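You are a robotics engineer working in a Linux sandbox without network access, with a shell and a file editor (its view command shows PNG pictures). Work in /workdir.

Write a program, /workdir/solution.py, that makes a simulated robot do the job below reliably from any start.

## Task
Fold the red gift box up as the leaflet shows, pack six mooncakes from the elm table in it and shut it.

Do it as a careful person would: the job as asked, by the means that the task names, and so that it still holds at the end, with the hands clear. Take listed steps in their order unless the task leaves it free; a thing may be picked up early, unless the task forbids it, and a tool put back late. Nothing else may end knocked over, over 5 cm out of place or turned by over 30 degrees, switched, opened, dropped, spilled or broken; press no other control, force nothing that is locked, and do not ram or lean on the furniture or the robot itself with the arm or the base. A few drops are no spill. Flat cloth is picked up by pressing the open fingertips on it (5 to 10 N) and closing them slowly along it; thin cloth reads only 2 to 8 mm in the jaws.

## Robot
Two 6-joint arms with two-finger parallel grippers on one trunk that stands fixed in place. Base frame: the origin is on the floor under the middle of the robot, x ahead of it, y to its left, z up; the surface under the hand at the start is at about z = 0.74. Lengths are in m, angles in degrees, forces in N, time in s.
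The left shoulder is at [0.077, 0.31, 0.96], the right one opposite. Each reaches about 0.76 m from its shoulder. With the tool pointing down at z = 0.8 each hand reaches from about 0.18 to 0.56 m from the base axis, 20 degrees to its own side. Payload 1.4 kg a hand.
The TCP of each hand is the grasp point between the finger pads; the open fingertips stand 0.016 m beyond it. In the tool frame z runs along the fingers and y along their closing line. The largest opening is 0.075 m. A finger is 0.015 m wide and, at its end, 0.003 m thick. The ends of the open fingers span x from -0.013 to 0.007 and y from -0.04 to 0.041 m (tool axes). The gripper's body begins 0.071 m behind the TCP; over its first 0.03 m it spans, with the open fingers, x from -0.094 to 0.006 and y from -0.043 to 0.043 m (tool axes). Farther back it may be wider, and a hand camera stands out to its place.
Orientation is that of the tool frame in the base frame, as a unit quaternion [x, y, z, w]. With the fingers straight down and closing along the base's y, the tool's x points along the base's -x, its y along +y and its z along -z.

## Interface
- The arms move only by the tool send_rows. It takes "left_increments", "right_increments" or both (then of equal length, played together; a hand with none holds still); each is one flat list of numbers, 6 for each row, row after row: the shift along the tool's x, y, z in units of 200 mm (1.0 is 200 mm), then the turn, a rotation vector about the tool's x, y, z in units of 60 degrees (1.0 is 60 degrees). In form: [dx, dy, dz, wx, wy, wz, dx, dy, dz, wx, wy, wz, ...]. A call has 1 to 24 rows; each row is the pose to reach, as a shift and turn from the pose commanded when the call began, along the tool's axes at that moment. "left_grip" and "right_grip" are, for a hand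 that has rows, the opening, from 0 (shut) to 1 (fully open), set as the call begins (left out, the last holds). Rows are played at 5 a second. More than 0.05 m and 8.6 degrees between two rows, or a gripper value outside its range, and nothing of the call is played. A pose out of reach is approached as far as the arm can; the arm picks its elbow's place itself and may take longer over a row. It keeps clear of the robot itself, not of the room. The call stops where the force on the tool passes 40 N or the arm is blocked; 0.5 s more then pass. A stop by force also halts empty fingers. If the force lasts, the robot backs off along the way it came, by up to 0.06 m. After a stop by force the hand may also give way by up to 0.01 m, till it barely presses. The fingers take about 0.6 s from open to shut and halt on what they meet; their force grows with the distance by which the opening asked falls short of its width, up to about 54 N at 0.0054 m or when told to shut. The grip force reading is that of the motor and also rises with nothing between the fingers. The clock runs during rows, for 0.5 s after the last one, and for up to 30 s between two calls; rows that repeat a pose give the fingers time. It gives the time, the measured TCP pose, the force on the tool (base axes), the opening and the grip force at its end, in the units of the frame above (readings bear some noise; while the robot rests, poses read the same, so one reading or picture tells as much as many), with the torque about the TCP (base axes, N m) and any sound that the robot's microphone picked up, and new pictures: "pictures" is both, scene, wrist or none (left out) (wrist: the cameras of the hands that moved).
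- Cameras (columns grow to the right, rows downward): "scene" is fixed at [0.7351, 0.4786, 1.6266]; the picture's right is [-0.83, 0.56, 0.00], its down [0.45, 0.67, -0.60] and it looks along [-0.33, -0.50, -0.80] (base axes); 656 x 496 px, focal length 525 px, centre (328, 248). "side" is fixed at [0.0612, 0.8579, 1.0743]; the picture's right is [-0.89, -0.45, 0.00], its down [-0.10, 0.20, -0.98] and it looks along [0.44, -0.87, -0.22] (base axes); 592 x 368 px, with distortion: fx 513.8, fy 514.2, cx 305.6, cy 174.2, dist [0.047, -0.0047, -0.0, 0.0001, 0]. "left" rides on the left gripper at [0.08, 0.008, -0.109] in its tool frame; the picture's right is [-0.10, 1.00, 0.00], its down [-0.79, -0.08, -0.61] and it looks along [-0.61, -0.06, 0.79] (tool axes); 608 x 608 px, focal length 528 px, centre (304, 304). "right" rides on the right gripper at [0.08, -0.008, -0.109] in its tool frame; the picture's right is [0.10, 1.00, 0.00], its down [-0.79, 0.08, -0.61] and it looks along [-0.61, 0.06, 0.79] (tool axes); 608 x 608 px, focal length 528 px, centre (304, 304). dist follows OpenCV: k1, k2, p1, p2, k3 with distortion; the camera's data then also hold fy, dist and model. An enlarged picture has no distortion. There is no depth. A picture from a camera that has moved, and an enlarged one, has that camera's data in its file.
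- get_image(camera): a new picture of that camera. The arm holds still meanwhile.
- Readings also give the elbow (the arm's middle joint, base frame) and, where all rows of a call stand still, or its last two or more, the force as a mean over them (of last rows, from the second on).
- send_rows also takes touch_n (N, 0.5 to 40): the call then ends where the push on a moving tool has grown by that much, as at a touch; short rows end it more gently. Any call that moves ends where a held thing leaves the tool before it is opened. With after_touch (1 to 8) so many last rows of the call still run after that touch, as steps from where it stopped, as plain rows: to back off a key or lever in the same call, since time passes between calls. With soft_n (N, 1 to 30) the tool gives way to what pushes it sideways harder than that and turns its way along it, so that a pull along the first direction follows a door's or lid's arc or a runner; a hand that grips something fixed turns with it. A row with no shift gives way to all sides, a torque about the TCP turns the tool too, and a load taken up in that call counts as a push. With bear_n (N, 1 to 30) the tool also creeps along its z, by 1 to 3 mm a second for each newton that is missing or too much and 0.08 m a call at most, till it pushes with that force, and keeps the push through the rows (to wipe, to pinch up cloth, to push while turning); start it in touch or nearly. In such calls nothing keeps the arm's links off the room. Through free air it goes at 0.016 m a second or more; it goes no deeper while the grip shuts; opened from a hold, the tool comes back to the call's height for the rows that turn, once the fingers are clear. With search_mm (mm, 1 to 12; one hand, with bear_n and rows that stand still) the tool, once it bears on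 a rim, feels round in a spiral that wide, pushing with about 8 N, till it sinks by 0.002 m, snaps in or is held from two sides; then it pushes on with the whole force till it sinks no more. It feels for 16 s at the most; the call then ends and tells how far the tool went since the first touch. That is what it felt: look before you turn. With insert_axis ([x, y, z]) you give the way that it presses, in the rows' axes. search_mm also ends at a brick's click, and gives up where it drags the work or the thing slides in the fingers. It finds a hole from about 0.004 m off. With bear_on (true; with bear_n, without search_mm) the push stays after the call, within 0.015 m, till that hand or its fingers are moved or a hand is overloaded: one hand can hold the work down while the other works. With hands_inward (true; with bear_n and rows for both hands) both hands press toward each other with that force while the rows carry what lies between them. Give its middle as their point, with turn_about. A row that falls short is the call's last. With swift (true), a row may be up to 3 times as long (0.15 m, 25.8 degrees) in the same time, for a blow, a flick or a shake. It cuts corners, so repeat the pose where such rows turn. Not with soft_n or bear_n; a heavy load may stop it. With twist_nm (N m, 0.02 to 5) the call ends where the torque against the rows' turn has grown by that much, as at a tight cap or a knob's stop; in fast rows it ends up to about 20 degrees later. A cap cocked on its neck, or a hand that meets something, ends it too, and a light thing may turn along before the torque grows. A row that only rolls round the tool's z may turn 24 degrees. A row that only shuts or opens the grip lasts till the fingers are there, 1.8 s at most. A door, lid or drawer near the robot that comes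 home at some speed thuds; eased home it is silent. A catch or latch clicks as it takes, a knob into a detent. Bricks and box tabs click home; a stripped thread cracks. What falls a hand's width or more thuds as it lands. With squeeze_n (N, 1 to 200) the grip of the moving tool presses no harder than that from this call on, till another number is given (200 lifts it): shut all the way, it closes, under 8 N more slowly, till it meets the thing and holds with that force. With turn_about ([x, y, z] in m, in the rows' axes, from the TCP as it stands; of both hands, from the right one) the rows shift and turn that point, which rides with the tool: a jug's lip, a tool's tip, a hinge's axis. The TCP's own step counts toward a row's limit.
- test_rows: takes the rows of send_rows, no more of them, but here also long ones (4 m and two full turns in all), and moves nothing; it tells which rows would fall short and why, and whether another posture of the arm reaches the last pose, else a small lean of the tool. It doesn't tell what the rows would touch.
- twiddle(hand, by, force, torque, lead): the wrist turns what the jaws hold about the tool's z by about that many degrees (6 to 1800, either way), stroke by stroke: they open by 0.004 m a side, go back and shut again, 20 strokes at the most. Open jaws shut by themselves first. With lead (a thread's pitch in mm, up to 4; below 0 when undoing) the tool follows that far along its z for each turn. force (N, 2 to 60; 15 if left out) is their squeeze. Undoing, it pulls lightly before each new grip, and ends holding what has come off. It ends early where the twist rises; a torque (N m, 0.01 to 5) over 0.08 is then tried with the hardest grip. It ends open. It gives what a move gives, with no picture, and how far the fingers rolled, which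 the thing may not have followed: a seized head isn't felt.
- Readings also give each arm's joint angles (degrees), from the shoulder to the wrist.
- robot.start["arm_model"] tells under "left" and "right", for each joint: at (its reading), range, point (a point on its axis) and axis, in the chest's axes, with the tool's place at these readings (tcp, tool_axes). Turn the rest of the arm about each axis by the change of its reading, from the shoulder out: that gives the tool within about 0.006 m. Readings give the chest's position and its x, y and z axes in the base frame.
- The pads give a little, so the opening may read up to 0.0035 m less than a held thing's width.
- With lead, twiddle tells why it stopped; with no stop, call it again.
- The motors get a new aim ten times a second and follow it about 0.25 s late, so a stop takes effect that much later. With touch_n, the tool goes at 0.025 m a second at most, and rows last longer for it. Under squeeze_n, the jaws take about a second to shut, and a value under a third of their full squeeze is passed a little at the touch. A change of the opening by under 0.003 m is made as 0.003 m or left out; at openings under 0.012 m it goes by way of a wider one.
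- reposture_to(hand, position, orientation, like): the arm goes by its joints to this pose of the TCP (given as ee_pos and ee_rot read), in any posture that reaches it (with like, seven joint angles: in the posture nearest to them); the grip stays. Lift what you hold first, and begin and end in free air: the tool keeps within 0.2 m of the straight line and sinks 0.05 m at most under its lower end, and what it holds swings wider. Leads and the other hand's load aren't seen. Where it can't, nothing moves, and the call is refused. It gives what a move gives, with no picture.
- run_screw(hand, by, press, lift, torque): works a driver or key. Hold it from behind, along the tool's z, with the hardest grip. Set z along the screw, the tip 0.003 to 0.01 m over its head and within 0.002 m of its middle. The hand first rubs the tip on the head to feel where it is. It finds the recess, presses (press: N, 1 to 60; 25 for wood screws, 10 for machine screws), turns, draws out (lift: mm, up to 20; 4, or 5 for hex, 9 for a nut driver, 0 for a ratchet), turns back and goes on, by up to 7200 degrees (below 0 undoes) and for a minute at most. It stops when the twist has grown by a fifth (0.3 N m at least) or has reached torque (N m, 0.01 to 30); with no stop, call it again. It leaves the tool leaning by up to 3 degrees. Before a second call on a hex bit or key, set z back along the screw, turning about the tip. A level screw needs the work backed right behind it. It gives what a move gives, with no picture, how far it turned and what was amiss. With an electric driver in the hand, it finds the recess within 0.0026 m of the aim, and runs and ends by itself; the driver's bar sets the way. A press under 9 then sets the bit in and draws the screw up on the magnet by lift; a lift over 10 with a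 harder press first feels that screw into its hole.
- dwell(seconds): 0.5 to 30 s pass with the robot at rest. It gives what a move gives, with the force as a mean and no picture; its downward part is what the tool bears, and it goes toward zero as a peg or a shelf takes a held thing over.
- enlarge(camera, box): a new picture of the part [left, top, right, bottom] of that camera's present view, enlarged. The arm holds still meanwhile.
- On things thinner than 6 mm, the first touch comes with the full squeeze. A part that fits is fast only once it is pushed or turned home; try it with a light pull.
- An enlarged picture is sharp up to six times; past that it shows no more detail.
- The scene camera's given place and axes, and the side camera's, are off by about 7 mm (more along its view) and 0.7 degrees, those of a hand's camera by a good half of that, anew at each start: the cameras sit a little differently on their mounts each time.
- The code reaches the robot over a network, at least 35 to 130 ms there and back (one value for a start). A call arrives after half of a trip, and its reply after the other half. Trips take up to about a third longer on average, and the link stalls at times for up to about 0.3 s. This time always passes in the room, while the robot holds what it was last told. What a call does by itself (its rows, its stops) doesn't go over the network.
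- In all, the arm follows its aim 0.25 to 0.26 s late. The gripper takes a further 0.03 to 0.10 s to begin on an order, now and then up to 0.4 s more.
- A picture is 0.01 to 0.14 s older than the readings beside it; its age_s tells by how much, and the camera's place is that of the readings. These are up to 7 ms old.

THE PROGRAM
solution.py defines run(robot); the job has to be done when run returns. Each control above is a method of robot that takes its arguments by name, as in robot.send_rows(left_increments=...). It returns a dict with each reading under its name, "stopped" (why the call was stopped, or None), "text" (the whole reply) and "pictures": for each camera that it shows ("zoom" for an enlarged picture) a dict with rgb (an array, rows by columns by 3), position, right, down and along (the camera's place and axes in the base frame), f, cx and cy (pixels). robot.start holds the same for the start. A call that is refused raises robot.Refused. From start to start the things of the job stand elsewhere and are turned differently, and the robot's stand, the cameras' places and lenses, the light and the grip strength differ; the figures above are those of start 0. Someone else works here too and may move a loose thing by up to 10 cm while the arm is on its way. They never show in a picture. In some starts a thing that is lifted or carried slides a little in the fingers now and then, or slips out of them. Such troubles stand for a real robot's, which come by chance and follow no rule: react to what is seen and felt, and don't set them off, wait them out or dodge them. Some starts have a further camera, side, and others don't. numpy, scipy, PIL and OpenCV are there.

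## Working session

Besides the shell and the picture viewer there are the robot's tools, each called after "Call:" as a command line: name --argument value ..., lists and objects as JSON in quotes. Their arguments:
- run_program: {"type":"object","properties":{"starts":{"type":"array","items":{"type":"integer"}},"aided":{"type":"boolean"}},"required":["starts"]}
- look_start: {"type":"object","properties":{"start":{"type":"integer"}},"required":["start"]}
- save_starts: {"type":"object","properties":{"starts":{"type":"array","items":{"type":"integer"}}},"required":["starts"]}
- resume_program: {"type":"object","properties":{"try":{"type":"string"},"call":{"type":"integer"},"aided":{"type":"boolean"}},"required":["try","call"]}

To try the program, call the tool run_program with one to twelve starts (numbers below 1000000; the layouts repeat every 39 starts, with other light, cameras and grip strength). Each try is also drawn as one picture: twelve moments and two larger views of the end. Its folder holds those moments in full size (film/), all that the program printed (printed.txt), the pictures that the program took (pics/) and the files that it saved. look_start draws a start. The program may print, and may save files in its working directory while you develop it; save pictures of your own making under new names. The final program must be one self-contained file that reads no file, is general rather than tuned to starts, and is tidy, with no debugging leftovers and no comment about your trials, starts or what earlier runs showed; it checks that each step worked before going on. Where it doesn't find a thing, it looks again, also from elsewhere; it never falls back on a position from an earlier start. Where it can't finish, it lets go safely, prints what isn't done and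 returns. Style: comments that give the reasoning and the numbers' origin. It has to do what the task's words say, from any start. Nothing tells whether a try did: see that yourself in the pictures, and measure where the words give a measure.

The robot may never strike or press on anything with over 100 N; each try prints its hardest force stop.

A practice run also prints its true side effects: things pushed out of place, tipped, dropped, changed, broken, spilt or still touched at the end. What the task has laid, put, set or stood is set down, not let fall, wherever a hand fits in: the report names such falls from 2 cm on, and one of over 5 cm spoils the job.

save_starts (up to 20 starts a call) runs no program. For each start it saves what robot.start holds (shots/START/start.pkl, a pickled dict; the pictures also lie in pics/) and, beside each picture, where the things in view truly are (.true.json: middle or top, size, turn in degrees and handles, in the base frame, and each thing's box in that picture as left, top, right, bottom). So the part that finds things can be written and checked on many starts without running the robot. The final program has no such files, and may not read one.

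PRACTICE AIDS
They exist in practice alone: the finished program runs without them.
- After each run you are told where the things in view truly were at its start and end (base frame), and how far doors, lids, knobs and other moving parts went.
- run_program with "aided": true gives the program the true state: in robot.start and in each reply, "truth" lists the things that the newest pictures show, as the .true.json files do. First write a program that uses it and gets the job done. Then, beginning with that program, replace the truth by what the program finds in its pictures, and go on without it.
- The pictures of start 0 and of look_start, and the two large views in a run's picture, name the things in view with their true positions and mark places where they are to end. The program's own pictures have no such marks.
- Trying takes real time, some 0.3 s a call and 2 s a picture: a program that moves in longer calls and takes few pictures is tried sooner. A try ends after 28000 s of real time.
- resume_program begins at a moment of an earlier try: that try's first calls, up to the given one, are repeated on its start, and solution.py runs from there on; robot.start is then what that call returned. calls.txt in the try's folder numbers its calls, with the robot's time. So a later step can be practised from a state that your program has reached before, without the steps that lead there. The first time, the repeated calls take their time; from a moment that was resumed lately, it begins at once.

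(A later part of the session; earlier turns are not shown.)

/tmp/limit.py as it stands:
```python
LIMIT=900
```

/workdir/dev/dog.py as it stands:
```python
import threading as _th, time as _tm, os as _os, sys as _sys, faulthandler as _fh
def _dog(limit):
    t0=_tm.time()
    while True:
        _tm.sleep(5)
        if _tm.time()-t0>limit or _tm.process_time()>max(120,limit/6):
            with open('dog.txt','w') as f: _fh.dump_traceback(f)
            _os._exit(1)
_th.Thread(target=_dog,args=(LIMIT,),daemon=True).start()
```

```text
truly, parts that move: red gift box right side turns from 90 (shut) to 0 (open) degrees: 0 at the start, 0 to 0 on the way, 0 at the end; red gift box lid turns from 90 (shut) to 0 (open) degrees: 0 at the start, 0 to 0 on the way, 0 at the end; red gift box right front ear turns from 90 (shut) to 0 (open) degrees: 0 at the start, 0 to 0 on the way, 0 at the end; red gift box back wall turns from 90 (shut) to 0 (open) degrees: -0 at the start, -0 to -0 on the way, -0 at the end; red gift box left lid wing turns from 90 (shut) to 0 (open) degrees: 0 at the start, 0 to 0 on the way, 0 at the end; red gift box left back ear turns from 90 (shut) to 0 (open) degrees: 0 at the start, 0 to 0 on the way, 0 at the end; red gift box front wall turns from 90 (shut) to 0 (open) degrees: -0 at the start, -0 to -0 on the way, -0 at the end; red gift box lid flap turns from 90 (shut) to 0 (open) degrees: 0 at the start, 0 to 0 on the way, 0 at the end
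mode 2 right (18, 195)
44.6/4.8 44.6/5.4 44.6/5.5 44.6/5.1 44.6/5.4
45.1/3.8 45.1/3.8 45.1/3.1 45.1/3.6 45.1/3.8
45.1/3.6 45.1/3.9 45.1/4.5 45.1/4.1 45.1/3.7
44.8/3.9 44.8/4.6 44.8/4.0 44.8/4.1 44.8/3.9
45.6/3.2 45.6/3.1 45.6/2.8 45.6/3.2 45.6/3.0
45.4/3.1 45.4/3.2 45.1/3.1 45.1/3.5 45.1/3.6
44.6/5.6 44.6/5.3 44.6/5.2 44.6/5.4 44.6/5.1
44.8/4.4 44.8/4.7 44.8/4.5 44.8/4.6 44.8/4.7
44.6/5.7 44.6/5.7 44.3/5.4 44.3/5.6 44.3/6.0
43.7/7.1 43.7/7.1 43.7/7.0 43.7/6.7 43.7/7.4
44.6/4.3 44.6/4.5 44.6/4.8 44.6/4.3 44.6/4.4
45.1/2.9 45.1/2.9 45.1/3.1 45.1/3.3 45.1/3.0
44.0/6.7 44.0/6.0 44.0/6.2 44.0/6.4 44.0/5.7
44.3/4.5 44.3/4.7 44.3/4.8 44.3/5.0 44.3/5.0

start 148: the program ran to its end; ended at 266 s after 119 calls; force stops 0; side effects: mooncake broken; picture: runs/129_start148/film.png
truly, at the start (base frame, m): red gift box middle [0.428, 0.052, 0.741], turned -163.0 degrees; mooncake middle [0.633, -0.259, 0.753], turned 46.0 degrees; red gift box inside top [0.428, 0.051, 0.743], turned -163.0 degrees; mooncake middle [0.499, -0.311, 0.753], turned -26.0 degrees; mooncake middle [0.503, 0.315, 0.753], turned -38.0 degrees; mooncake middle [0.596, 0.273, 0.753], turned -37.0 degrees; mooncake middle [0.374, 0.281, 0.753], turned -107.0 degrees; mooncake middle [0.422, -0.336, 0.753], turned -74.0 degrees; red gift box right back ear middle [0.343, -0.071, 0.741], turned to 0.0 degrees (shut 90.0, open 0.0); wide green plug middle [0.372, 0.559, 0.744], turned -107.0 degrees; small green plug middle [0.414, 0.557, 0.744], turned 88.0 degrees; red gift box right lid wing middle [0.378, -0.158, 0.741], turned to 0.0 degrees (shut 90.0, open 0.0); red gift box right side middle [0.315, 0.019, 0.741], turned to 0.0 degrees (shut 90.0, open 0.0); green lead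 middle [0.393, 0.445, 0.742]; wide yellow plug middle [0.452, 0.559, 0.744], turned -21.0 degrees; red gift box back wall middle [0.455, -0.038, 0.741], turned to -0.0 degrees (shut 90.0, open 0.0)
truly, at the end (base frame, m): red gift box middle [0.428, 0.052, 0.741], turned -163.0 degrees; mooncake middle [0.633, -0.259, 0.753], turned 46.0 degrees; red gift box inside top [0.428, 0.051, 0.743], turned -163.0 degrees; mooncake middle [0.499, -0.311, 0.753], turned -26.0 degrees; mooncake middle [0.501, 0.331, 0.753], turned -32.0 degrees; mooncake middle [0.596, 0.273, 0.753], turned -37.0 degrees; mooncake middle [0.374, 0.281, 0.753], turned -107.0 degrees; mooncake middle [0.422, -0.336, 0.753], turned -74.0 degrees; yellow lead middle [0.473, 0.445, 0.742]; green lead middle [0.393, 0.445, 0.742]; red gift box left front ear middle [0.512, 0.178, 0.741], turned to 0.0 degrees (shut 90.0, open 0.0); red gift box inner wall middle [0.387, 0.189, 0.741], turned to 0.0 degrees (shut 90.0, open 0.0); red gift box wall top middle [0.394, 0.166, 0.741], turned to -0.0 degrees (shut 90.0, open 0.0); small yellow plug middle [0.494, 0.557, 0.744], turned 83.0 degrees; wide yellow plug middle [0.452, 0.559, 0.744], turned -21.0 degrees; red gift box front wall middle [0.401, 0.143, 0.741], turned to -0.0 degrees (shut 90.0, open 0.0)
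truly, parts that move: red gift box right back ear turns from 90 (shut) to 0 (open) degrees: 0 at the start, 0 to 0 on the way, 0 at the end; red gift box right lid wing turns from 90 (shut) to 0 (open) degrees: 0 at the start, 0 to 0 on the way, 0 at the end; red gift box right side turns from 90 (shut) to 0 (open) degrees: 0 at the start, 0 to 0 on the way, 0 at the end; red gift box back wall turns from 90 (shut) to 0 (open) degrees: -0 at the start, -0 to -0 on the way, -0 at the end; red gift box inner wall turns from 90 (shut) to 0 (open) degrees: 0 at the start, 0 to 0 on the way, 0 at the end; red gift box right front ear turns from 90 (shut) to 0 (open) degrees: 0 at the start, 0 to 0 on the way, 0 at the end; red gift box wall top turns from 90 (shut) to 0 (open) degrees: -0 at the start, -0 to -0 on the way, -0 at the end; red gift box lid turns from 90 (shut) to 0 (open) degrees: 0 at the start, 0 to 0 on the way, 0 at the end
mode 3 left (18, 120)
45.2/4.5 44.2/0.0 44.2/0.0 44.2/0.1 44.2/0.2
41.5/4.7 41.2/5.7 41.2/5.5 41.2/6.4 41.2/5.7
41.5/5.6 40.7/0.2 40.7/0.0 40.7/0.1 40.7/0.0
39.0/5.7 38.1/1.3 38.1/1.6 38.1/1.6 38.1/1.6
36.5/5.5 36.4/6.1 36.4/6.0 36.4/5.2 36.4/6.5
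36.7/5.2 36.4/6.3 36.4/5.2 36.4/5.9 36.4/6.1
36.1/7.5 36.1/7.8 36.1/7.9 36.1/7.3 36.1/7.2
36.1/6.5 35.7/8.8 35.7/8.9 35.7/8.7 35.7/8.7
35.9/7.1 35.9/6.7 35.9/7.1 35.9/7.5 35.9/7.0
35.9/7.4 35.9/6.9 35.9/7.4 35.9/7.7 35.9/7.9
36.1/5.6 35.4/2.4 35.4/1.7 35.4/2.0 35.4/2.2
34.6/6.5 34.6/6.6 34.6/6.8 34.6/5.4 34.6/6.4
34.5/4.4 33.9/13.6 33.5/0.0 33.5/0.0 33.5/0.2
32.8/6.9 32.8/6.8 32.8/7.5 32.8/7.5 32.8/7.2

start 149: the program ran to its end; ended at 242 s after 106 calls; force stops 0; side effects: mooncake broken; picture: runs/129_start149/film.png
truly, at the start (base frame, m): red gift box middle [0.422, 0.037, 0.741], turned -179.0 degrees; mooncake middle [0.487, -0.297, 0.753], turned -10.0 degrees; red gift box inside top [0.422, 0.035, 0.743], turned -179.0 degrees; mooncake middle [0.638, -0.2, 0.753], turned 44.0 degrees; mooncake middle [0.501, 0.286, 0.753], turned -73.0 degrees; mooncake middle [0.642, 0.145, 0.753], turned 20.0 degrees; mooncake middle [0.407, -0.313, 0.753], turned -39.0 degrees; mooncake middle [0.353, 0.274, 0.753], turned -104.0 degrees; red gift box right lid wing middle [0.317, -0.152, 0.741], turned to 0.0 degrees (shut 90.0, open 0.0); red gift box lid middle [0.425, -0.147, 0.741], turned to 0.0 degrees (shut 90.0, open 0.0); red gift box lid flap middle [0.426, -0.233, 0.741], turned to 0.0 degrees (shut 90.0, open 0.0); red gift box right back ear middle [0.306, -0.059, 0.741], turned to 0.0 degrees (shut 90.0, open 0.0); red gift box back wall middle [0.423, -0.058, 0.741], turned to -0.0 degrees (shut 90.0, open 0.0); red gift box left lid wing middle [0.532, -0.149, 0.741], turned to 0.0 degrees (shut 90.0, open 0.0); green lead middle [0.393, 0.445, 0.742]; wide green plug middle [0.372, 0.559, 0.744], turned -107.0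 degrees
truly, at the end (base frame, m): red gift box middle [0.422, 0.037, 0.741], turned -179.0 degrees; mooncake middle [0.509, 0.29, 0.753], turned -74.0 degrees; red gift box inside top [0.422, 0.035, 0.743], turned -179.0 degrees; mooncake middle [0.638, -0.2, 0.753], turned 44.0 degrees; mooncake middle [0.353, 0.274, 0.753], turned -104.0 degrees; mooncake middle [0.642, 0.145, 0.753], turned 20.0 degrees; mooncake middle [0.407, -0.313, 0.753], turned -39.0 degrees; mooncake middle [0.487, -0.297, 0.753], turned -10.0 degrees; red gift box inner wall middle [0.42, 0.179, 0.741], turned to 0.0 degrees (shut 90.0, open 0.0); red gift box wall top middle [0.42, 0.155, 0.741], turned to -0.0 degrees (shut 90.0, open 0.0); red gift box left front ear middle [0.537, 0.135, 0.741], turned to 0.0 degrees (shut 90.0, open 0.0); red gift box front wall middle [0.42, 0.132, 0.741], turned to -0.0 degrees (shut 90.0, open 0.0); yellow lead middle [0.473, 0.445, 0.742]; green lead middle [0.393, 0.445, 0.742]; red gift box left side middle [0.539, 0.039, 0.741], turned to 0.0 degrees (shut 90.0, open 0.0); red gift box right front ear middle [0.304, 0.131, 0.741], turned to 0.0 degrees (shut 90.0, open 0.0)
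truly, parts that move: red gift box right lid wing turns from 90 (shut) to 0 (open) degrees: 0 at the start, 0 to 0 on the way, 0 at the end; red gift box lid turns from 90 (shut) to 0 (open) degrees: 0 at the start, 0 to 0 on the way, 0 at the end; red gift box lid flap turns from 90 (shut) to 0 (open) degrees: 0 at the start, 0 to 0 on the way, 0 at the end; red gift box right back ear turns from 90 (shut) to 0 (open) degrees: 0 at the start, 0 to 0 on the way, 0 at the end; red gift box back wall turns from 90 (shut) to 0 (open) degrees: -0 at the start, -0 to -0 on the way, -0 at the end; red gift box left lid wing turns from 90 (shut) to 0 (open) degrees: 0 at the start, 0 to 0 on the way, 0 at the end; red gift box right front ear turns from 90 (shut) to 0 (open) degrees: 0 at the start, 0 to 0 on the way, 0 at the end; red gift box inner wall turns from 90 (shut) to 0 (open) degrees: 0 at the start, 0 to 0 on the way, 0 at the end
mode 4 left (18, 240)
46.6/2.8 46.6/2.8 46.6/2.8 46.6/2.9
46.2/3.3 46.2/3.9 46.2/3.7 46.2/3.5
46.6/2.7 46.6/2.1 46.6/3.0 46.6/2.6
45.1/7.5 45.1/7.6 45.1/7.9 45.1/7.1
45.9/3.7 45.9/3.0 45.9/3.0 45.9/3.1
44.0/7.9 44.0/8.0 44.0/8.3 44.0/7.9
45.9/4.0 45.9/4.3 45.9/3.9 45.9/3.3
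42.9/0.0 42.9/0.0 42.9/0.1 42.9/0.3
42.9/0.1 42.9/0.0 42.9/0.2 42.9/0.0
41.4/1.7 41.4/2.1 41.4/1.8 41.4/1.9
43.7/0.1 43.7/0.0 43.7/0.2 43.7/0.0
43.7/0.2 43.7/0.1 43.7/0.0 43.7/0.1
42.9/0.1 42.9/0.0 42.9/0.1 42.9/0.0
43.7/0.0 43.7/0.0 43.7/0.0 43.7/0.2

start 150: the program ran to its end; ended at 242 s after 104 calls; force stops 0; side effects: none; picture: runs/129_start150/film.png
truly, at the start (base frame, m): red gift box middle [0.413, -0.03, 0.741], turned 152.0 degrees; mooncake middle [0.563, -0.267, 0.753], turned -2.0 degrees; red gift box inside top [0.412, -0.031, 0.743], turned 152.0 degrees; mooncake middle [0.569, -0.372, 0.753], turned 49.0 degrees; mooncake middle [0.352, -0.392, 0.753], turned -61.0 degrees; mooncake middle [0.604, 0.215, 0.753], turned -26.0 degrees; mooncake middle [0.411, 0.195, 0.753], turned -28.0 degrees; mooncake middle [0.272, 0.178, 0.753], turned -93.0 degrees; red gift box lid middle [0.326, -0.192, 0.741], turned to 0.0 degrees (shut 90.0, open 0.0); wide green plug middle [0.322, 0.509, 0.744], turned -107.0 degrees; green lead middle [0.343, 0.395, 0.742]; red gift box right lid wing middle [0.23, -0.144, 0.741], turned to 0.0 degrees (shut 90.0, open 0.0); red gift box back wall middle [0.369, -0.113, 0.741], turned to -0.0 degrees (shut 90.0, open 0.0); red gift box right back ear middle [0.266, -0.058, 0.741], turned to 0.0 degrees (shut 90.0, open 0.0); small green plug middle [0.364, 0.507, 0.744], turned 88.0 degrees; red gift box lid flap middle [0.286, -0.267, 0.741], turned to 0.0 degrees (shut 90.0, open 0.0)
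truly, at the end (base frame, m): red gift box middle [0.413, -0.03, 0.741], turned 152.0 degrees; mooncake middle [0.416, 0.184, 0.753], turned -30.0 degrees; red gift box inside top [0.412, -0.031, 0.743], turned 152.0 degrees; mooncake middle [0.569, -0.372, 0.753], turned 49.0 degrees; mooncake middle [0.352, -0.392, 0.753], turned -61.0 degrees; mooncake middle [0.604, 0.215, 0.753], turned -26.0 degrees; mooncake middle [0.272, 0.178, 0.753], turned -93.0 degrees; mooncake middle [0.563, -0.267, 0.753], turned -2.0 degrees; red gift box right front ear middle [0.355, 0.11, 0.741], turned to 0.0 degrees (shut 90.0, open 0.0); red gift box inner wall middle [0.48, 0.096, 0.741], turned to 0.0 degrees (shut 90.0, open 0.0); red gift box wall top middle [0.469, 0.075, 0.741], turned to -0.0 degrees (shut 90.0, open 0.0); red gift box front wall middle [0.458, 0.054, 0.741], turned to -0.0 degrees (shut 90.0, open 0.0); red gift box right side middle [0.31, 0.026, 0.741], turned to 0.0 degrees (shut 90.0, open 0.0); red gift box left front ear middle [0.562, 0.0, 0.741], turned to 0.0 degrees (shut 90.0, open 0.0); yellow lead middle [0.423, 0.395, 0.742]; green lead middle [0.343, 0.395, 0.742]
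truly, parts that move: red gift box lid turns from 90 (shut) to 0 (open) degrees: 0 at the start, 0 to 0 on the way, 0 at the end; red gift box right lid wing turns from 90 (shut) to 0 (open) degrees: 0 at the start, 0 to 0 on the way, 0 at the end; red gift box back wall turns from 90 (shut) to 0 (open) degrees: -0 at the start, -0 to -0 on the way, -0 at the end; red gift box right back ear turns from 90 (shut) to 0 (open) degrees: 0 at the start, 0 to 0 on the way, 0 at the end; red gift box lid flap turns from 90 (shut) to 0 (open) degrees: 0 at the start, 0 to 0 on the way, 0 at the end; red gift box left lid wing turns from 90 (shut) to 0 (open) degrees: 0 at the start, 0 to 0 on the way, 0 at the end; red gift box left back ear turns from 90 (shut) to 0 (open) degrees: 0 at the start, 0 to 0 on the way, 0 at the end; red gift box right front ear turns from 90 (shut) to 0 (open) degrees: 0 at the start, 0 to 0 on the way, 0 at the end
mode 0 left (18, 270)
44.0/7.2 44.0/6.7 44.0/7.1 44.0/7.1
45.5/2.9 45.5/2.6 45.5/2.5 45.5/2.8
43.5/6.5 43.5/6.5 43.5/6.5 43.5/6.3
44.5/4.0 44.5/4.5 44.5/4.2 44.5/3.8
43.7/5.1 43.7/5.0 43.7/5.5 43.7/4.8
43.2/6.2 43.2/5.7 43.2/5.5 43.2/5.9
43.5/4.6 43.5/4.7 43.5/5.1 43.5/4.5
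42.5/8.2 42.5/7.9 42.5/7.8 42.5/7.8
44.0/3.2 44.0/3.4 44.0/2.8 44.0/3.3
43.7/4.1 43.7/3.9 43.7/3.9 43.7/3.9
43.2/6.3 43.2/5.8 43.2/6.0 43.2/5.2
43.5/5.2 43.5/5.0 43.5/4.8 43.5/5.0
43.0/6.3 43.0/5.6 43.0/6.0 43.0/5.7
42.0/8.2 42.0/8.3 42.0/8.1 42.0/7.6

start 151: the program ran to its end; ended at 241 s after 104 calls; force stops 0; side effects: none; picture: runs/129_start151/film.png
truly, at the start (base frame, m): red gift box middle [0.401, 0.068, 0.741], turned -168.0 degrees; mooncake middle [0.46, 0.279, 0.753], turned -19.0 degrees; red gift box inside top [0.402, 0.067, 0.743], turned -168.0 degrees; mooncake middle [0.474, -0.276, 0.753], turned 43.0 degrees; mooncake middle [0.21, 0.232, 0.753], turned -90.0 degrees; mooncake middle [0.333, -0.344, 0.753], turned -46.0 degrees; mooncake middle [0.338, 0.311, 0.753], turned -25.0 degrees; mooncake middle [0.231, -0.184, 0.753], turned -44.0 degrees; red gift box right lid wing middle [0.334, -0.137, 0.741], turned to 0.0 degrees (shut 90.0, open 0.0); red gift box right back ear middle [0.306, -0.047, 0.741], turned to 0.0 degrees (shut 90.0, open 0.0); red gift box right front ear middle [0.267, 0.139, 0.741], turned to 0.0 degrees (shut 90.0, open 0.0); red gift box front wall middle [0.382, 0.161, 0.741], turned to -0.0 degrees (shut 90.0, open 0.0); red gift box right side middle [0.287, 0.045, 0.741], turned to 0.0 degrees (shut 90.0, open 0.0); red gift box wall top middle [0.378, 0.184, 0.741], turned to -0.0 degrees (shut 90.0, open 0.0); red gift box lid middle [0.438, -0.112, 0.741], turned to 0.0 degrees (shut 90.0, open 0.0); red gift box inner wall middle [0.373, 0.207, 0.741], turned to 0.0 degrees (shut 90.0, open 0.0)
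truly, at the end (base frame, m): red gift box middle [0.401, 0.068, 0.741], turned -168.0 degrees; mooncake middle [0.479, -0.268, 0.753], turned 38.0 degrees; red gift box inside top [0.402, 0.067, 0.743], turned -168.0 degrees; mooncake middle [0.21, 0.232, 0.753], turned -90.0 degrees; mooncake middle [0.333, -0.344, 0.753], turned -46.0 degrees; mooncake middle [0.338, 0.311, 0.753], turned -25.0 degrees; mooncake middle [0.231, -0.184, 0.753], turned -44.0 degrees; mooncake middle [0.46, 0.279, 0.753], turned -19.0 degrees; red gift box lid flap middle [0.455, -0.196, 0.741], turned to 0.0 degrees (shut 90.0, open 0.0); red gift box lid middle [0.438, -0.112, 0.741], turned to 0.0 degrees (shut 90.0, open 0.0); red gift box left lid wing middle [0.544, -0.093, 0.741], turned to 0.0 degrees (shut 90.0, open 0.0); red gift box right lid wing middle [0.334, -0.137, 0.741], turned to 0.0 degrees (shut 90.0, open 0.0); leaflet middle [0.67, -0.132, 0.873], turned -101.0 degrees; red gift box back wall middle [0.42, -0.025, 0.741], turned to -0.0 degrees (shut 90.0, open 0.0); red gift box left back ear middle [0.535, 0.0, 0.741], turned to 0.0 degrees (shut 90.0, open 0.0); red gift box right back ear middle [0.306, -0.047, 0.741], turned to 0.0 degrees (shut 90.0, open 0.0)
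truly, parts that move: red gift box right lid wing turns from 90 (shut) to 0 (open) degrees: 0 at the start, 0 to 0 on the way, 0 at the end; red gift box right back ear turns from 90 (shut) to 0 (open) degrees: 0 at the start, 0 to 0 on the way, 0 at the end; red gift box right front ear turns from 90 (shut) to 0 (open) degrees: 0 at the start, 0 to 0 on the way, 0 at the end; red gift box front wall turns from 90 (shut) to 0 (open) degrees: -0 at the start, -0 to -0 on the way, -0 at the end; red gift box right side turns from 90 (shut) to 0 (open) degrees: 0 at the start, 0 to 0 on the way, 0 at the end; red gift box wall top turns from 90 (shut) to 0 (open) degrees: -0 at the start, -0 to -0 on the way, -0 at the end; red gift box lid turns from 90 (shut) to 0 (open) degrees: 0 at the start, 0 to 0 on the way, 0 at the end; red gift box inner wall turns from 90 (shut) to 0 (open) degrees: 0 at the start, 0 to 0 on the way, 0 at the end
mode 1 right (18, 105)
45.2/4.6 45.2/5.2 45.2/5.0 45.2/5.2
44.4/7.9 44.4/8.4 44.4/8.4 44.4/7.8
44.9/5.4 44.9/5.5 44.9/5.8 44.9/5.3
44.7/6.1 44.7/6.6 44.7/6.4 44.7/6.7
44.9/5.5 44.9/5.1 44.9/4.9 44.9/4.6
44.7/6.9 44.7/7.0 44.7/6.7 44.7/6.6
44.5/7.0 44.5/7.2 44.5/6.9 44.5/6.7
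45.4/4.4 45.4/4.7 45.4/4.0 45.4/3.9
44.7/5.8 44.7/6.1 44.7/5.5 44.7/5.7
44.5/7.5 44.5/6.6 44.5/6.7 44.5/7.0
44.8/5.4 44.8/5.2 44.8/5.4 44.8/5.2
44.9/5.3 44.9/4.9 44.9/5.4 44.9/5.3
44.5/6.9 44.5/6.6 44.5/6.2 44.5/5.7
44.8/5.8 44.8/5.6 44.8/5.4 44.8/5.8

start 152: the program ran to its end; ended at 259 s after 118 calls; force stops 0; side effects: mooncake broken; picture: runs/129_start152/film.png
truly, at the start (base frame, m): red gift box middle [0.393, -0.033, 0.741], turned 178.0 degrees; mooncake middle [0.403, 0.214, 0.753], turned -48.0 degrees; red gift box inside top [0.393, -0.035, 0.743], turned 178.0 degrees; mooncake middle [0.507, -0.387, 0.753], turned 57.0 degrees; mooncake middle [0.426, -0.385, 0.753], turned -23.0 degrees; mooncake middle [0.323, -0.387, 0.753], turned -72.0 degrees; mooncake middle [0.512, 0.265, 0.753], turned 8.0 degrees; mooncake middle [0.283, 0.226, 0.753], turned -116.0 degrees; red gift box lid middle [0.387, -0.217, 0.741], turned to 0.0 degrees (shut 90.0, open 0.0); red gift box right front ear middle [0.28, 0.068, 0.741], turned to 0.0 degrees (shut 90.0, open 0.0); red gift box lid flap middle [0.384, -0.302, 0.741], turned to 0.0 degrees (shut 90.0, open 0.0); red gift box wall top middle [0.398, 0.086, 0.741], turned to -0.0 degrees (shut 90.0, open 0.0); red gift box front wall middle [0.397, 0.062, 0.741], turned to -0.0 degrees (shut 90.0, open 0.0); red gift box inner wall middle [0.398, 0.109, 0.741], turned to 0.0 degrees (shut 90.0, open 0.0); red gift box right lid wing middle [0.279, -0.216, 0.741], turned to 0.0 degrees (shut 90.0, open 0.0); red gift box back wall middle [0.39, -0.128, 0.741], turned to -0.0 degrees (shut 90.0, open 0.0)
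truly, at the end (base frame, m): red gift box middle [0.393, -0.033, 0.741], turned 178.0 degrees; mooncake middle [0.526, 0.265, 0.753], turned 8.0 degrees; red gift box inside top [0.393, -0.035, 0.743], turned 178.0 degrees; mooncake middle [0.507, -0.387, 0.753], turned 57.0 degrees; mooncake middle [0.426, -0.385, 0.753], turned -23.0 degrees; mooncake middle [0.323, -0.387, 0.753], turned -72.0 degrees; mooncake middle [0.283, 0.226, 0.753], turned -116.0 degrees; mooncake middle [0.403, 0.214, 0.753], turned -48.0 degrees; yellow lead middle [0.423, 0.395, 0.742]; red gift box inner wall middle [0.398, 0.109, 0.741], turned to 0.0 degrees (shut 90.0, open 0.0); red gift box left front ear middle [0.514, 0.059, 0.741], turned to 0.0 degrees (shut 90.0, open 0.0); red gift box wall top middle [0.398, 0.086, 0.741], turned to -0.0 degrees (shut 90.0, open 0.0); green lead middle [0.343, 0.395, 0.742]; red gift box front wall middle [0.397, 0.062, 0.741], turned to -0.0 degrees (shut 90.0, open 0.0); red gift box right lid wing middle [0.279, -0.216, 0.741], turned to 0.0 degrees (shut 90.0, open 0.0); pocket torch middle [0.518, 0.514, 0.804], turned -90.0 degrees
truly, parts that move: red gift box lid turns from 90 (shut) to 0 (open) degrees: 0 at the start, 0 to 0 on the way, 0 at the end; red gift box right front ear turns from 90 (shut) to 0 (open) degrees: 0 at the start, 0 to 0 on the way, 0 at the end; red gift box lid flap turns from 90 (shut) to 0 (open) degrees: 0 at the start, 0 to 0 on the way, 0 at the end; red gift box wall top turns from 90 (shut) to 0 (open) degrees: -0 at the start, -0 to -0 on the way, -0 at the end; red gift box front wall turns from 90 (shut) to 0 (open) degrees: -0 at the start, -0 to -0 on the way, -0 at the end; red gift box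 inner wall turns from 90 (shut) to 0 (open) degrees: 0 at the start, 0 to 0 on the way, 0 at the end; red gift box right lid wing turns from 90 (shut) to 0 (open) degrees: 0 at the start, 0 to 0 on the way, 0 at the end; red gift box back wall turns from 90 (shut) to 0 (open) degrees: -0 at the start, -0 to -0 on the way, -0 at the end
mode 2 left (18, 225)
43.4/6.8 43.4/7.1 43.4/7.1 43.4/7.1 43.4/6.9
43.7/5.7 43.7/5.7 43.7/6.2 43.7/6.2 43.7/6.0
43.7/5.1 43.7/4.9 43.8/5.3 43.8/5.5 43.8/5.6
44.4/3.3 44.4/3.9 44.4/3.8 44.4/3.8 44.4/4.2
43.4/5.0 43.4/4.7 43.4/5.3 43.4/5.3 43.4/5.0
41.2/8.0 41.2/8.3 41.2/7.7 41.2/7.9 41.2/7.5
42.6/2.7 42.6/3.4 42.6/3.2 42.6/3.1 42.6/3.3
42.1/3.2 42.1/3.3 42.1/3.8 42.1/2.9 42.1/3.5
41.6/6.4 41.6/6.4 41.6/6.2 41.6/6.4 41.6/6.3
40.7/8.5 40.7/7.7 40.7/8.2 40.7/7.9 40.7/8.0
41.4/4.0 41.4/3.8 41.4/5.3 41.4/4.5 41.4/3.9
41.9/2.7 41.9/2.3 41.9/2.4 41.9/2.7 41.9/2.5
40.7/5.6 40.7/4.7 40.7/5.3 40.7/4.8 40.7/4.5
41.4/4.7 41.4/3.5 41.4/4.0 41.4/4.3 41.4/3.7

start 153: the program ran to its end; ended at 265 s after 122 calls; force stops 0; side effects: mooncake broken; picture: runs/129_start153/film.png
truly, at the start (base frame, m): red gift box middle [0.538, 0.086, 0.741], turned -164.0 degrees; mooncake middle [0.457, -0.246, 0.753], turned -43.0 degrees; red gift box inside top [0.539, 0.085, 0.743], turned -164.0 degrees; mooncake middle [0.55, -0.263, 0.753], turned -21.0 degrees; mooncake middle [0.681, -0.25, 0.753], turned 10.0 degrees; mooncake middle [0.542, 0.345, 0.753], turned -34.0 degrees; mooncake middle [0.663, 0.298, 0.753], turned 11.0 degrees; mooncake middle [0.44, 0.291, 0.753], turned -55.0 degrees; red gift box right back ear middle [0.451, -0.036, 0.741], turned to 0.0 degrees (shut 90.0, open 0.0); red gift box right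 side middle [0.426, 0.055, 0.741], turned to 0.0 degrees (shut 90.0, open 0.0); red gift box right lid wing middle [0.486, -0.123, 0.741], turned to 0.0 degrees (shut 90.0, open 0.0); green lead middle [0.443, 0.495, 0.742]; red gift box right front ear middle [0.4, 0.147, 0.741], turned to 0.0 degrees (shut 90.0, open 0.0); wide green plug middle [0.422, 0.609, 0.744], turned -107.0 degrees; red gift box back wall middle [0.564, -0.005, 0.741], turned to -0.0 degrees (shut 90.0, open 0.0); red gift box lid middle [0.588, -0.091, 0.741], turned to 0.0 degrees (shut 90.0, open 0.0)
truly, at the end (base frame, m): red gift box middle [0.538, 0.086, 0.741], turned -164.0 degrees; mooncake middle [0.457, -0.246, 0.753], turned -43.0 degrees; red gift box inside top [0.539, 0.085, 0.743], turned -164.0 degrees; mooncake middle [0.55, -0.263, 0.753], turned -21.0 degrees; mooncake middle [0.681, -0.25, 0.753], turned 10.0 degrees; mooncake middle [0.544, 0.351, 0.753], turned -34.0 degrees; mooncake middle [0.663, 0.298, 0.753], turned 11.0 degrees; mooncake middle [0.44, 0.291, 0.753], turned -55.0 degrees; red gift box inner wall middle [0.5, 0.223, 0.741], turned to 0.0 degrees (shut 90.0, open 0.0); yellow lead middle [0.523, 0.495, 0.742]; red gift box wall top middle [0.506, 0.201, 0.741], turned to -0.0 degrees (shut 90.0, open 0.0); green lead middle [0.443, 0.495, 0.742]; red gift box front wall middle [0.513, 0.178, 0.741], turned to -0.0 degrees (shut 90.0, open 0.0); red gift box left front ear middle [0.625, 0.211, 0.741], turned to 0.0 degrees (shut 90.0, open 0.0); red gift box right front ear middle [0.4, 0.147, 0.741], turned to 0.0 degrees (shut 90.0, open 0.0); small yellow plug middle [0.544, 0.607, 0.744], turned 83.0 degrees
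truly, parts that move: red gift box right back ear turns from 90 (shut) to 0 (open) degrees: 0 at the start, 0 to 0 on the way, 0 at the end; red gift box right side turns from 90 (shut) to 0 (open) degrees: 0 at the start, 0 to 0 on the way, 0 at the end; red gift box right lid wing turns from 90 (shut) to 0 (open) degrees: 0 at the start, 0 to 0 on the way, 0 at the end; red gift box right front ear turns from 90 (shut) to 0 (open) degrees: 0 at the start, 0 to 0 on the way, 0 at the end; red gift box back wall turns from 90 (shut) to 0 (open) degrees: -0 at the start, -0 to -0 on the way, -0 at the end; red gift box lid turns from 90 (shut) to 0 (open) degrees: 0 at the start, 0 to 0 on the way, 0 at the end; red gift box inner wall turns from 90 (shut) to 0 (open) degrees: 0 at the start, 0 to 0 on the way, 0 at the end; red gift box wall top turns from 90 (shut) to 0 (open) degrees: -0 at the start, -0 to -0 on the way, -0 at the end
mode 3 left (18, 165)
45.0/5.3 45.0/5.4 45.0/5.7 45.0/5.1 45.0/5.7
45.6/3.3 44.6/0.0 44.6/0.0 44.6/0.1 44.6/0.1
41.6/7.1 41.6/7.4 41.6/7.7 41.6/7.2 41.6/7.8
42.4/4.2 42.3/5.0 42.3/6.0 42.3/5.7 42.3/4.8
42.6/3.1 42.3/4.5 42.3/5.2 42.3/4.6 42.3/4.8
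42.6/3.9 42.4/5.3 42.4/4.4 42.4/4.8 42.4/4.9
42.9/3.4 42.3/5.1 42.3/4.8 42.3/4.8 42.3/5.1
42.3/5.2 42.3/5.5 42.3/4.9 42.3/5.2 42.3/4.6
42.1/4.4 41.9/4.7 41.9/4.9 41.9/5.3 41.9/4.8
41.6/6.9 41.6/6.8 41.6/6.8 41.6/7.1 41.6/7.1
42.3/3.8 42.3/3.6 42.3/4.2 42.3/4.3 42.3/3.9
42.0/4.6 42.0/4.9 42.0/5.3 42.0/5.4 42.0/5.1
42.6/4.0 42.1/5.5 42.1/5.8 42.1/5.6 42.1/5.5
42.6/2.8 42.0/5.3 42.0/5.4 42.0/5.6 42.0/4.9

start 154: the program ran to its end; ended at 238 s after 105 calls; force stops 0; side effects: none; picture: runs/129_start154/film.png
truly, at the start (base frame, m): red gift box middle [0.417, 0.031, 0.741], turned -157.0 degrees; mooncake middle [0.37, -0.323, 0.753], turned -76.0 degrees; red gift box inside top [0.418, 0.029, 0.743], turned -157.0 degrees; mooncake middle [0.421, 0.315, 0.753], turned -20.0 degrees; mooncake middle [0.582, 0.298, 0.753], turned 25.0 degrees; mooncake middle [0.553, -0.317, 0.753], turned 40.0 degrees; mooncake middle [0.453, -0.32, 0.753], turned -25.0 degrees; mooncake middle [0.319, 0.246, 0.753], turned -77.0 degrees; green lead middle [0.343, 0.445, 0.742]; wide green plug middle [0.322, 0.559, 0.744], turned -107.0 degrees; red gift box right back ear middle [0.347, -0.101, 0.741], turned to 0.0 degrees (shut 90.0, open 0.0); small green plug middle [0.364, 0.557, 0.744], turned 88.0 degrees; red gift box right side middle [0.309, -0.015, 0.741], turned to 0.0 degrees (shut 90.0, open 0.0); red gift box right lid wing middle [0.392, -0.183, 0.741], turned to 0.0 degrees (shut 90.0, open 0.0); yellow lead middle [0.423, 0.445, 0.742]; wide yellow plug middle [0.402, 0.559, 0.744], turned -21.0 degrees
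truly, at the end (base frame, m): red gift box middle [0.417, 0.031, 0.741], turned -157.0 degrees; mooncake middle [0.37, -0.323, 0.753], turned -76.0 degrees; red gift box inside top [0.418, 0.029, 0.743], turned -157.0 degrees; mooncake middle [0.421, 0.315, 0.753], turned -20.0 degrees; mooncake middle [0.582, 0.298, 0.753], turned 25.0 degrees; mooncake middle [0.551, -0.312, 0.753], turned 42.0 degrees; mooncake middle [0.453, -0.32, 0.753], turned -25.0 degrees; mooncake middle [0.319, 0.246, 0.753], turned -77.0 degrees; red gift box lid flap middle [0.523, -0.217, 0.741], turned to 0.0 degrees (shut 90.0, open 0.0); red gift box lid middle [0.489, -0.139, 0.741], turned to 0.0 degrees (shut 90.0, open 0.0); red gift box right lid wing middle [0.392, -0.183, 0.741], turned to 0.0 degrees (shut 90.0, open 0.0); red gift box left lid wing middle [0.589, -0.099, 0.741], turned to 0.0 degrees (shut 90.0, open 0.0); red gift box back wall middle [0.454, -0.056, 0.741], turned to -0.0 degrees (shut 90.0, open 0.0); red gift box right back ear middle [0.347, -0.101, 0.741], turned to 0.0 degrees (shut 90.0, open 0.0); red gift box inner wall middle [0.362, 0.162, 0.741], turned to 0.0 degrees (shut 90.0, open 0.0); red gift box wall top middle [0.371, 0.14, 0.741], turned to -0.0 degrees (shut 90.0, open 0.0)
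truly, parts that move: red gift box right back ear turns from 90 (shut) to 0 (open) degrees: 0 at the start, 0 to 0 on the way, 0 at the end; red gift box right side turns from 90 (shut) to 0 (open) degrees: 0 at the start, 0 to 0 on the way, 0 at the end; red gift box right lid wing turns from 90 (shut) to 0 (open) degrees: 0 at the start, 0 to 0 on the way, 0 at the end; red gift box inner wall turns from 90 (shut) to 0 (open) degrees: 0 at the start, 0 to 0 on the way, 0 at the end; red gift box wall top turns from 90 (shut) to 0 (open) degrees: -0 at the start, -0 to -0 on the way, -0 at the end; red gift box front wall turns from 90 (shut) to 0 (open) degrees: -0 at the start, -0 to -0 on the way, -0 at the end; red gift box lid turns from 90 (shut) to 0 (open) degrees: 0 at the start, 0 to 0 on the way, 0 at the end; red gift box back wall turns from 90 (shut) to 0 (open) degrees: -0 at the start, -0 to -0 on the way, -0 at the end
mode 4 right (18, 150)
44.2/8.4 44.2/7.5 44.2/8.3 44.2/8.2
45.9/2.7 45.9/2.7 45.9/2.6 45.9/2.7
44.2/6.8 44.2/7.1 44.2/7.3 44.2/7.3
44.8/5.2 44.8/5.6 44.8/5.0 44.8/5.6
45.4/2.7 45.4/2.8 45.4/2.5 45.4/2.7
44.8/2.6 44.8/2.7 44.8/3.1 44.8/3.0
44.2/4.9 44.2/5.2 44.2/5.6 44.2/5.1
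44.5/5.0 44.5/5.2 44.5/4.4 44.5/4.6
44.0/5.1 44.0/4.7 44.0/4.2 44.0/5.4
44.2/5.6 44.2/4.7 44.2/5.9 44.2/4.7
44.5/4.4 44.5/4.7 44.5/5.0 44.5/5.1
45.1/3.2 45.1/2.9 45.1/2.7 45.1/2.6
44.5/5.2 44.5/5.5 44.5/5.7 44.5/5.4
44.0/7.1 44.0/7.8 44.0/7.0 44.0/6.7
```

```bash
cd /workdir; ls; wc -l src/*; cat dev/mk.sh; cat dev/b.sh; ls runs | tail -15
```

```text
dev
pics
runs
shots
solution.py
src
start0
view
   189 src/1_math.py
   114 src/2_carton.py
    81 src/3_body.py
   616 src/4_sight.py
   563 src/5_cell.py
  1033 src/6_steps.py
    97 src/7_main.py
  2693 total
#!/bin/bash
# usage: mk.sh file... ; concatenates into solution.py
cd /workdir; cat "$@" > solution.py; python3 -c "import ast;ast.parse(open('solution.py').read())"
#!/bin/bash
# dev build: b.sh LIMIT [python assignments...]   e.g. b.sh 3000 'CHEAT=1' 'RESUME="/workdir/runs/x/cp/50.pkl"' 'STOP=lambda s,d:d.steps>=2'
cd /workdir; { echo "LIMIT=$1; CHEAT=0; LENIENT=0; RESUME=None; STOP=None; AFTER_RESUME=None"; shift; for a in "$@"; do echo "$a"; done; } > /tmp/limit.py
dev/mk.sh src/[1-7]_*.py /tmp/limit.py dev/dog.py dev/harness.py
128_start150
128_start151
128_start152
128_start153
128_start154
129_start145
129_start146
129_start147
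129_start148
129_start149
129_start150
129_start151
129_start152
129_start153
129_start154
```

```bash
cd /workdir; cat src/7_main.py; grep -n "def \|^class " src/4_sight.py
```

```text
# ------------------------------------------------------------------------------------------------
# The job.

GOES = 7  # at any one step


def next_task(cell):
    """The first of the leaflet's steps that the creases show to be undone; None when the box is shut."""
    folds, goes = cell.belief.folds, cell.goes

    def short(name, wanted, enough):
        """After two goes at a crease, a smaller angle has to do."""
        return folds[name] < (wanted if goes[name] < 2 else enough)

    opening = 180 - folds["back"] - folds["lid"]
    if not cell.belief.locked:
        if min(folds["side", s] for s in (NEAR, FAR)) < 12:
            return RaiseSides(cell)
        for s in (NEAR, FAR):
            # Laying a side over would crush an ear that is in already.
            if short(("side", s), 84, 78) and max(folds[ear, s] for ear in EARS) < 20:
                return FoldSide(cell, s)
        creased = folds["rim"] + folds["inner"] > 35
        for (ear, wanted, enough), s in itertools.product((("back ear", 81, 72), ("front ear", 72, 55)), (NEAR, FAR)):
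            hidden = ear == "front ear" and goes["RollFront"]
            if short((ear, s), enough if creased else wanted, enough) and not hidden:
                return FoldEar(cell, (ear, s))
        if not creased:
            return CreaseRim(cell)
        for s in (NEAR, FAR):
            if folds["side", s] < 82.5 and goes["upright", s] <= goes["RollFront"]:
                return FoldSide(cell, s, ears_in=True)
        return RollFront(cell)
    if opening < 15 and len(cell.room.packed) >= len(SPOTS):
        return PressLid(cell) if opening > 4 or not goes["PressLid"] else None
    if goes["ShutLid"]:
        # With the lid standing over the box, no hand can get round the wings or the flap.
        return ShutLid(cell)
    if opening > 150 and not cell.room.packed and folds["flap"] < 30:
        return LiftLid(cell)
    for name in (("wing", FAR), ("wing", NEAR)):
        # Once the flap is in, it bars the hand's way to the wings.
        if short(name, 84, 72) and folds["flap"] < 40:
            return FoldWing(cell, name)
    if short("flap", 56, 45):
        return FoldFlap(cell)
    return Pack(cell) if len(cell.room.packed) < len(SPOTS) else ShutLid(cell)


def advance(cell, task):
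    """Do a task, or move the box if the task has too little room where the box stands."""
    goes, (score, way, aid) = cell.goes, task.plan(cell.belief.box)
    if score < GOOD - 0.1 * goes["moves", task.name] and goes["moves", task.name] < 5:
        move = task.detour(score) if isinstance(task, Pack) else better_place(cell, task, score)
        if move:
            goes["moves", task.name] += 1
            task, (score, way, aid) = move
    goes[task.name] += 1
    if score < -0.8:
        raise Trouble("no way is free")
    try:
        task.do(way, aid)
    except Trouble:
        cell.tried.update((its.task.name, its.side, its.how) for its in (way, aid) if its)
        raise


def run(robot):
    cell = Cell(robot)
    try:
        cell.calibrate()
        for _ in range(90):
            # A cake that isn't known could be swept off the table by the box.
            if cell.room.missing and (cell.goes["search"] < 4 or not cell.room.loose):
                with contextlib.suppress(Trouble):
                    cell.seek_cakes()
            task = next_task(cell)
            if task is None:
                return
            if cell.goes[task.name] >= GOES:
                raise Trouble(f"{task.name} doesn't work out")
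            went_well = True
            try:
                advance(cell, task)
            except Trouble as trouble:
                print(f"{task.name}: {trouble}")
                went_well = False
                cell.back_off()
            if cell.clicks >= 2:
                cell.belief.lock()
            cell.look(went_well)
        raise Trouble("it takes too many steps")
    except Trouble as trouble:
        cell.back_off()
        print(f"Not done: {trouble}.")
13:def sample(image, pixels):
19:class View:
22:    def __init__(self, picture, hands, name):
36:    def pixels(self, local):
39:    def project(self, camera, points):
42:    def mask(self, camera, centres, radii):
50:    def edge_distances(self):
64:    def trace(self, points, tangents):
74:    def agreement(self, points, tangents, tolerance):
83:def finger_apex(brightness, guess):
103:def card_edges(eye, motions, pick):
127:def hunt(score, guess, middle, span, count):
137:class Belief:
147:    def __init__(self):
168:    def __getitem__(self, key):
171:    def __setitem__(self, key, value):
174:    def renew(self, key, value):
181:    def loosen(self, way, share=0.0):
187:    def box(self):
192:    def box(self, B):
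196:    def folds(self):
199:    def expect(self, folds):
203:    def suspect(self, creases):
206:    def lock(self):
213:    def motions(self):
216:    def joint_errors(self, hand, q):
221:    def camera(self, view):
238:    def admit(self, view):
254:    def solve(self, measure, prior, rounds):
265:    def see_fingertips(self, views):
274:        def residuals(six):
277:        def measure():
288:    def slopes(self, view, flat, panels, normals):
304:    def refine(self, views, reaches=(0.005, 0.003, 0.002), first=None):
326:            def measure():
340:    def support(self, views, tolerance=0.003):
351:    def seek_box(self, views, way, angle, count):
360:        def score(tries, tolerance):
371:    def discover(self, views):
384:    def seek_folds(self, views, group, trust):
395:        def score(tries, tolerance):
410:    def follow(self, views, trust):
438:    def adjust(self, view, way):
456:def from_above(belief, view, height):
465:def disc_mean(image, radius):
471:def over_wood(free, warm, red):
481:def find_cakes(belief, view):
510:def cell_of(point):
514:def in_tray(points):
518:class Room:
526:    def __init__(self):
530:    def all_cakes(self, box):
534:    def without(self, cakes):
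542:    def margin(self, centres):
549:    def survey(self, belief, views):
557:        def border(values, where, start):
574:    def missing(self):
577:    def free_spots(self):
580:    def notice(self, belief, view):
588:        def from_sight(cake):
591:        def gone(cake):
594:        def steep(cake):
597:        def fits(cake):
```

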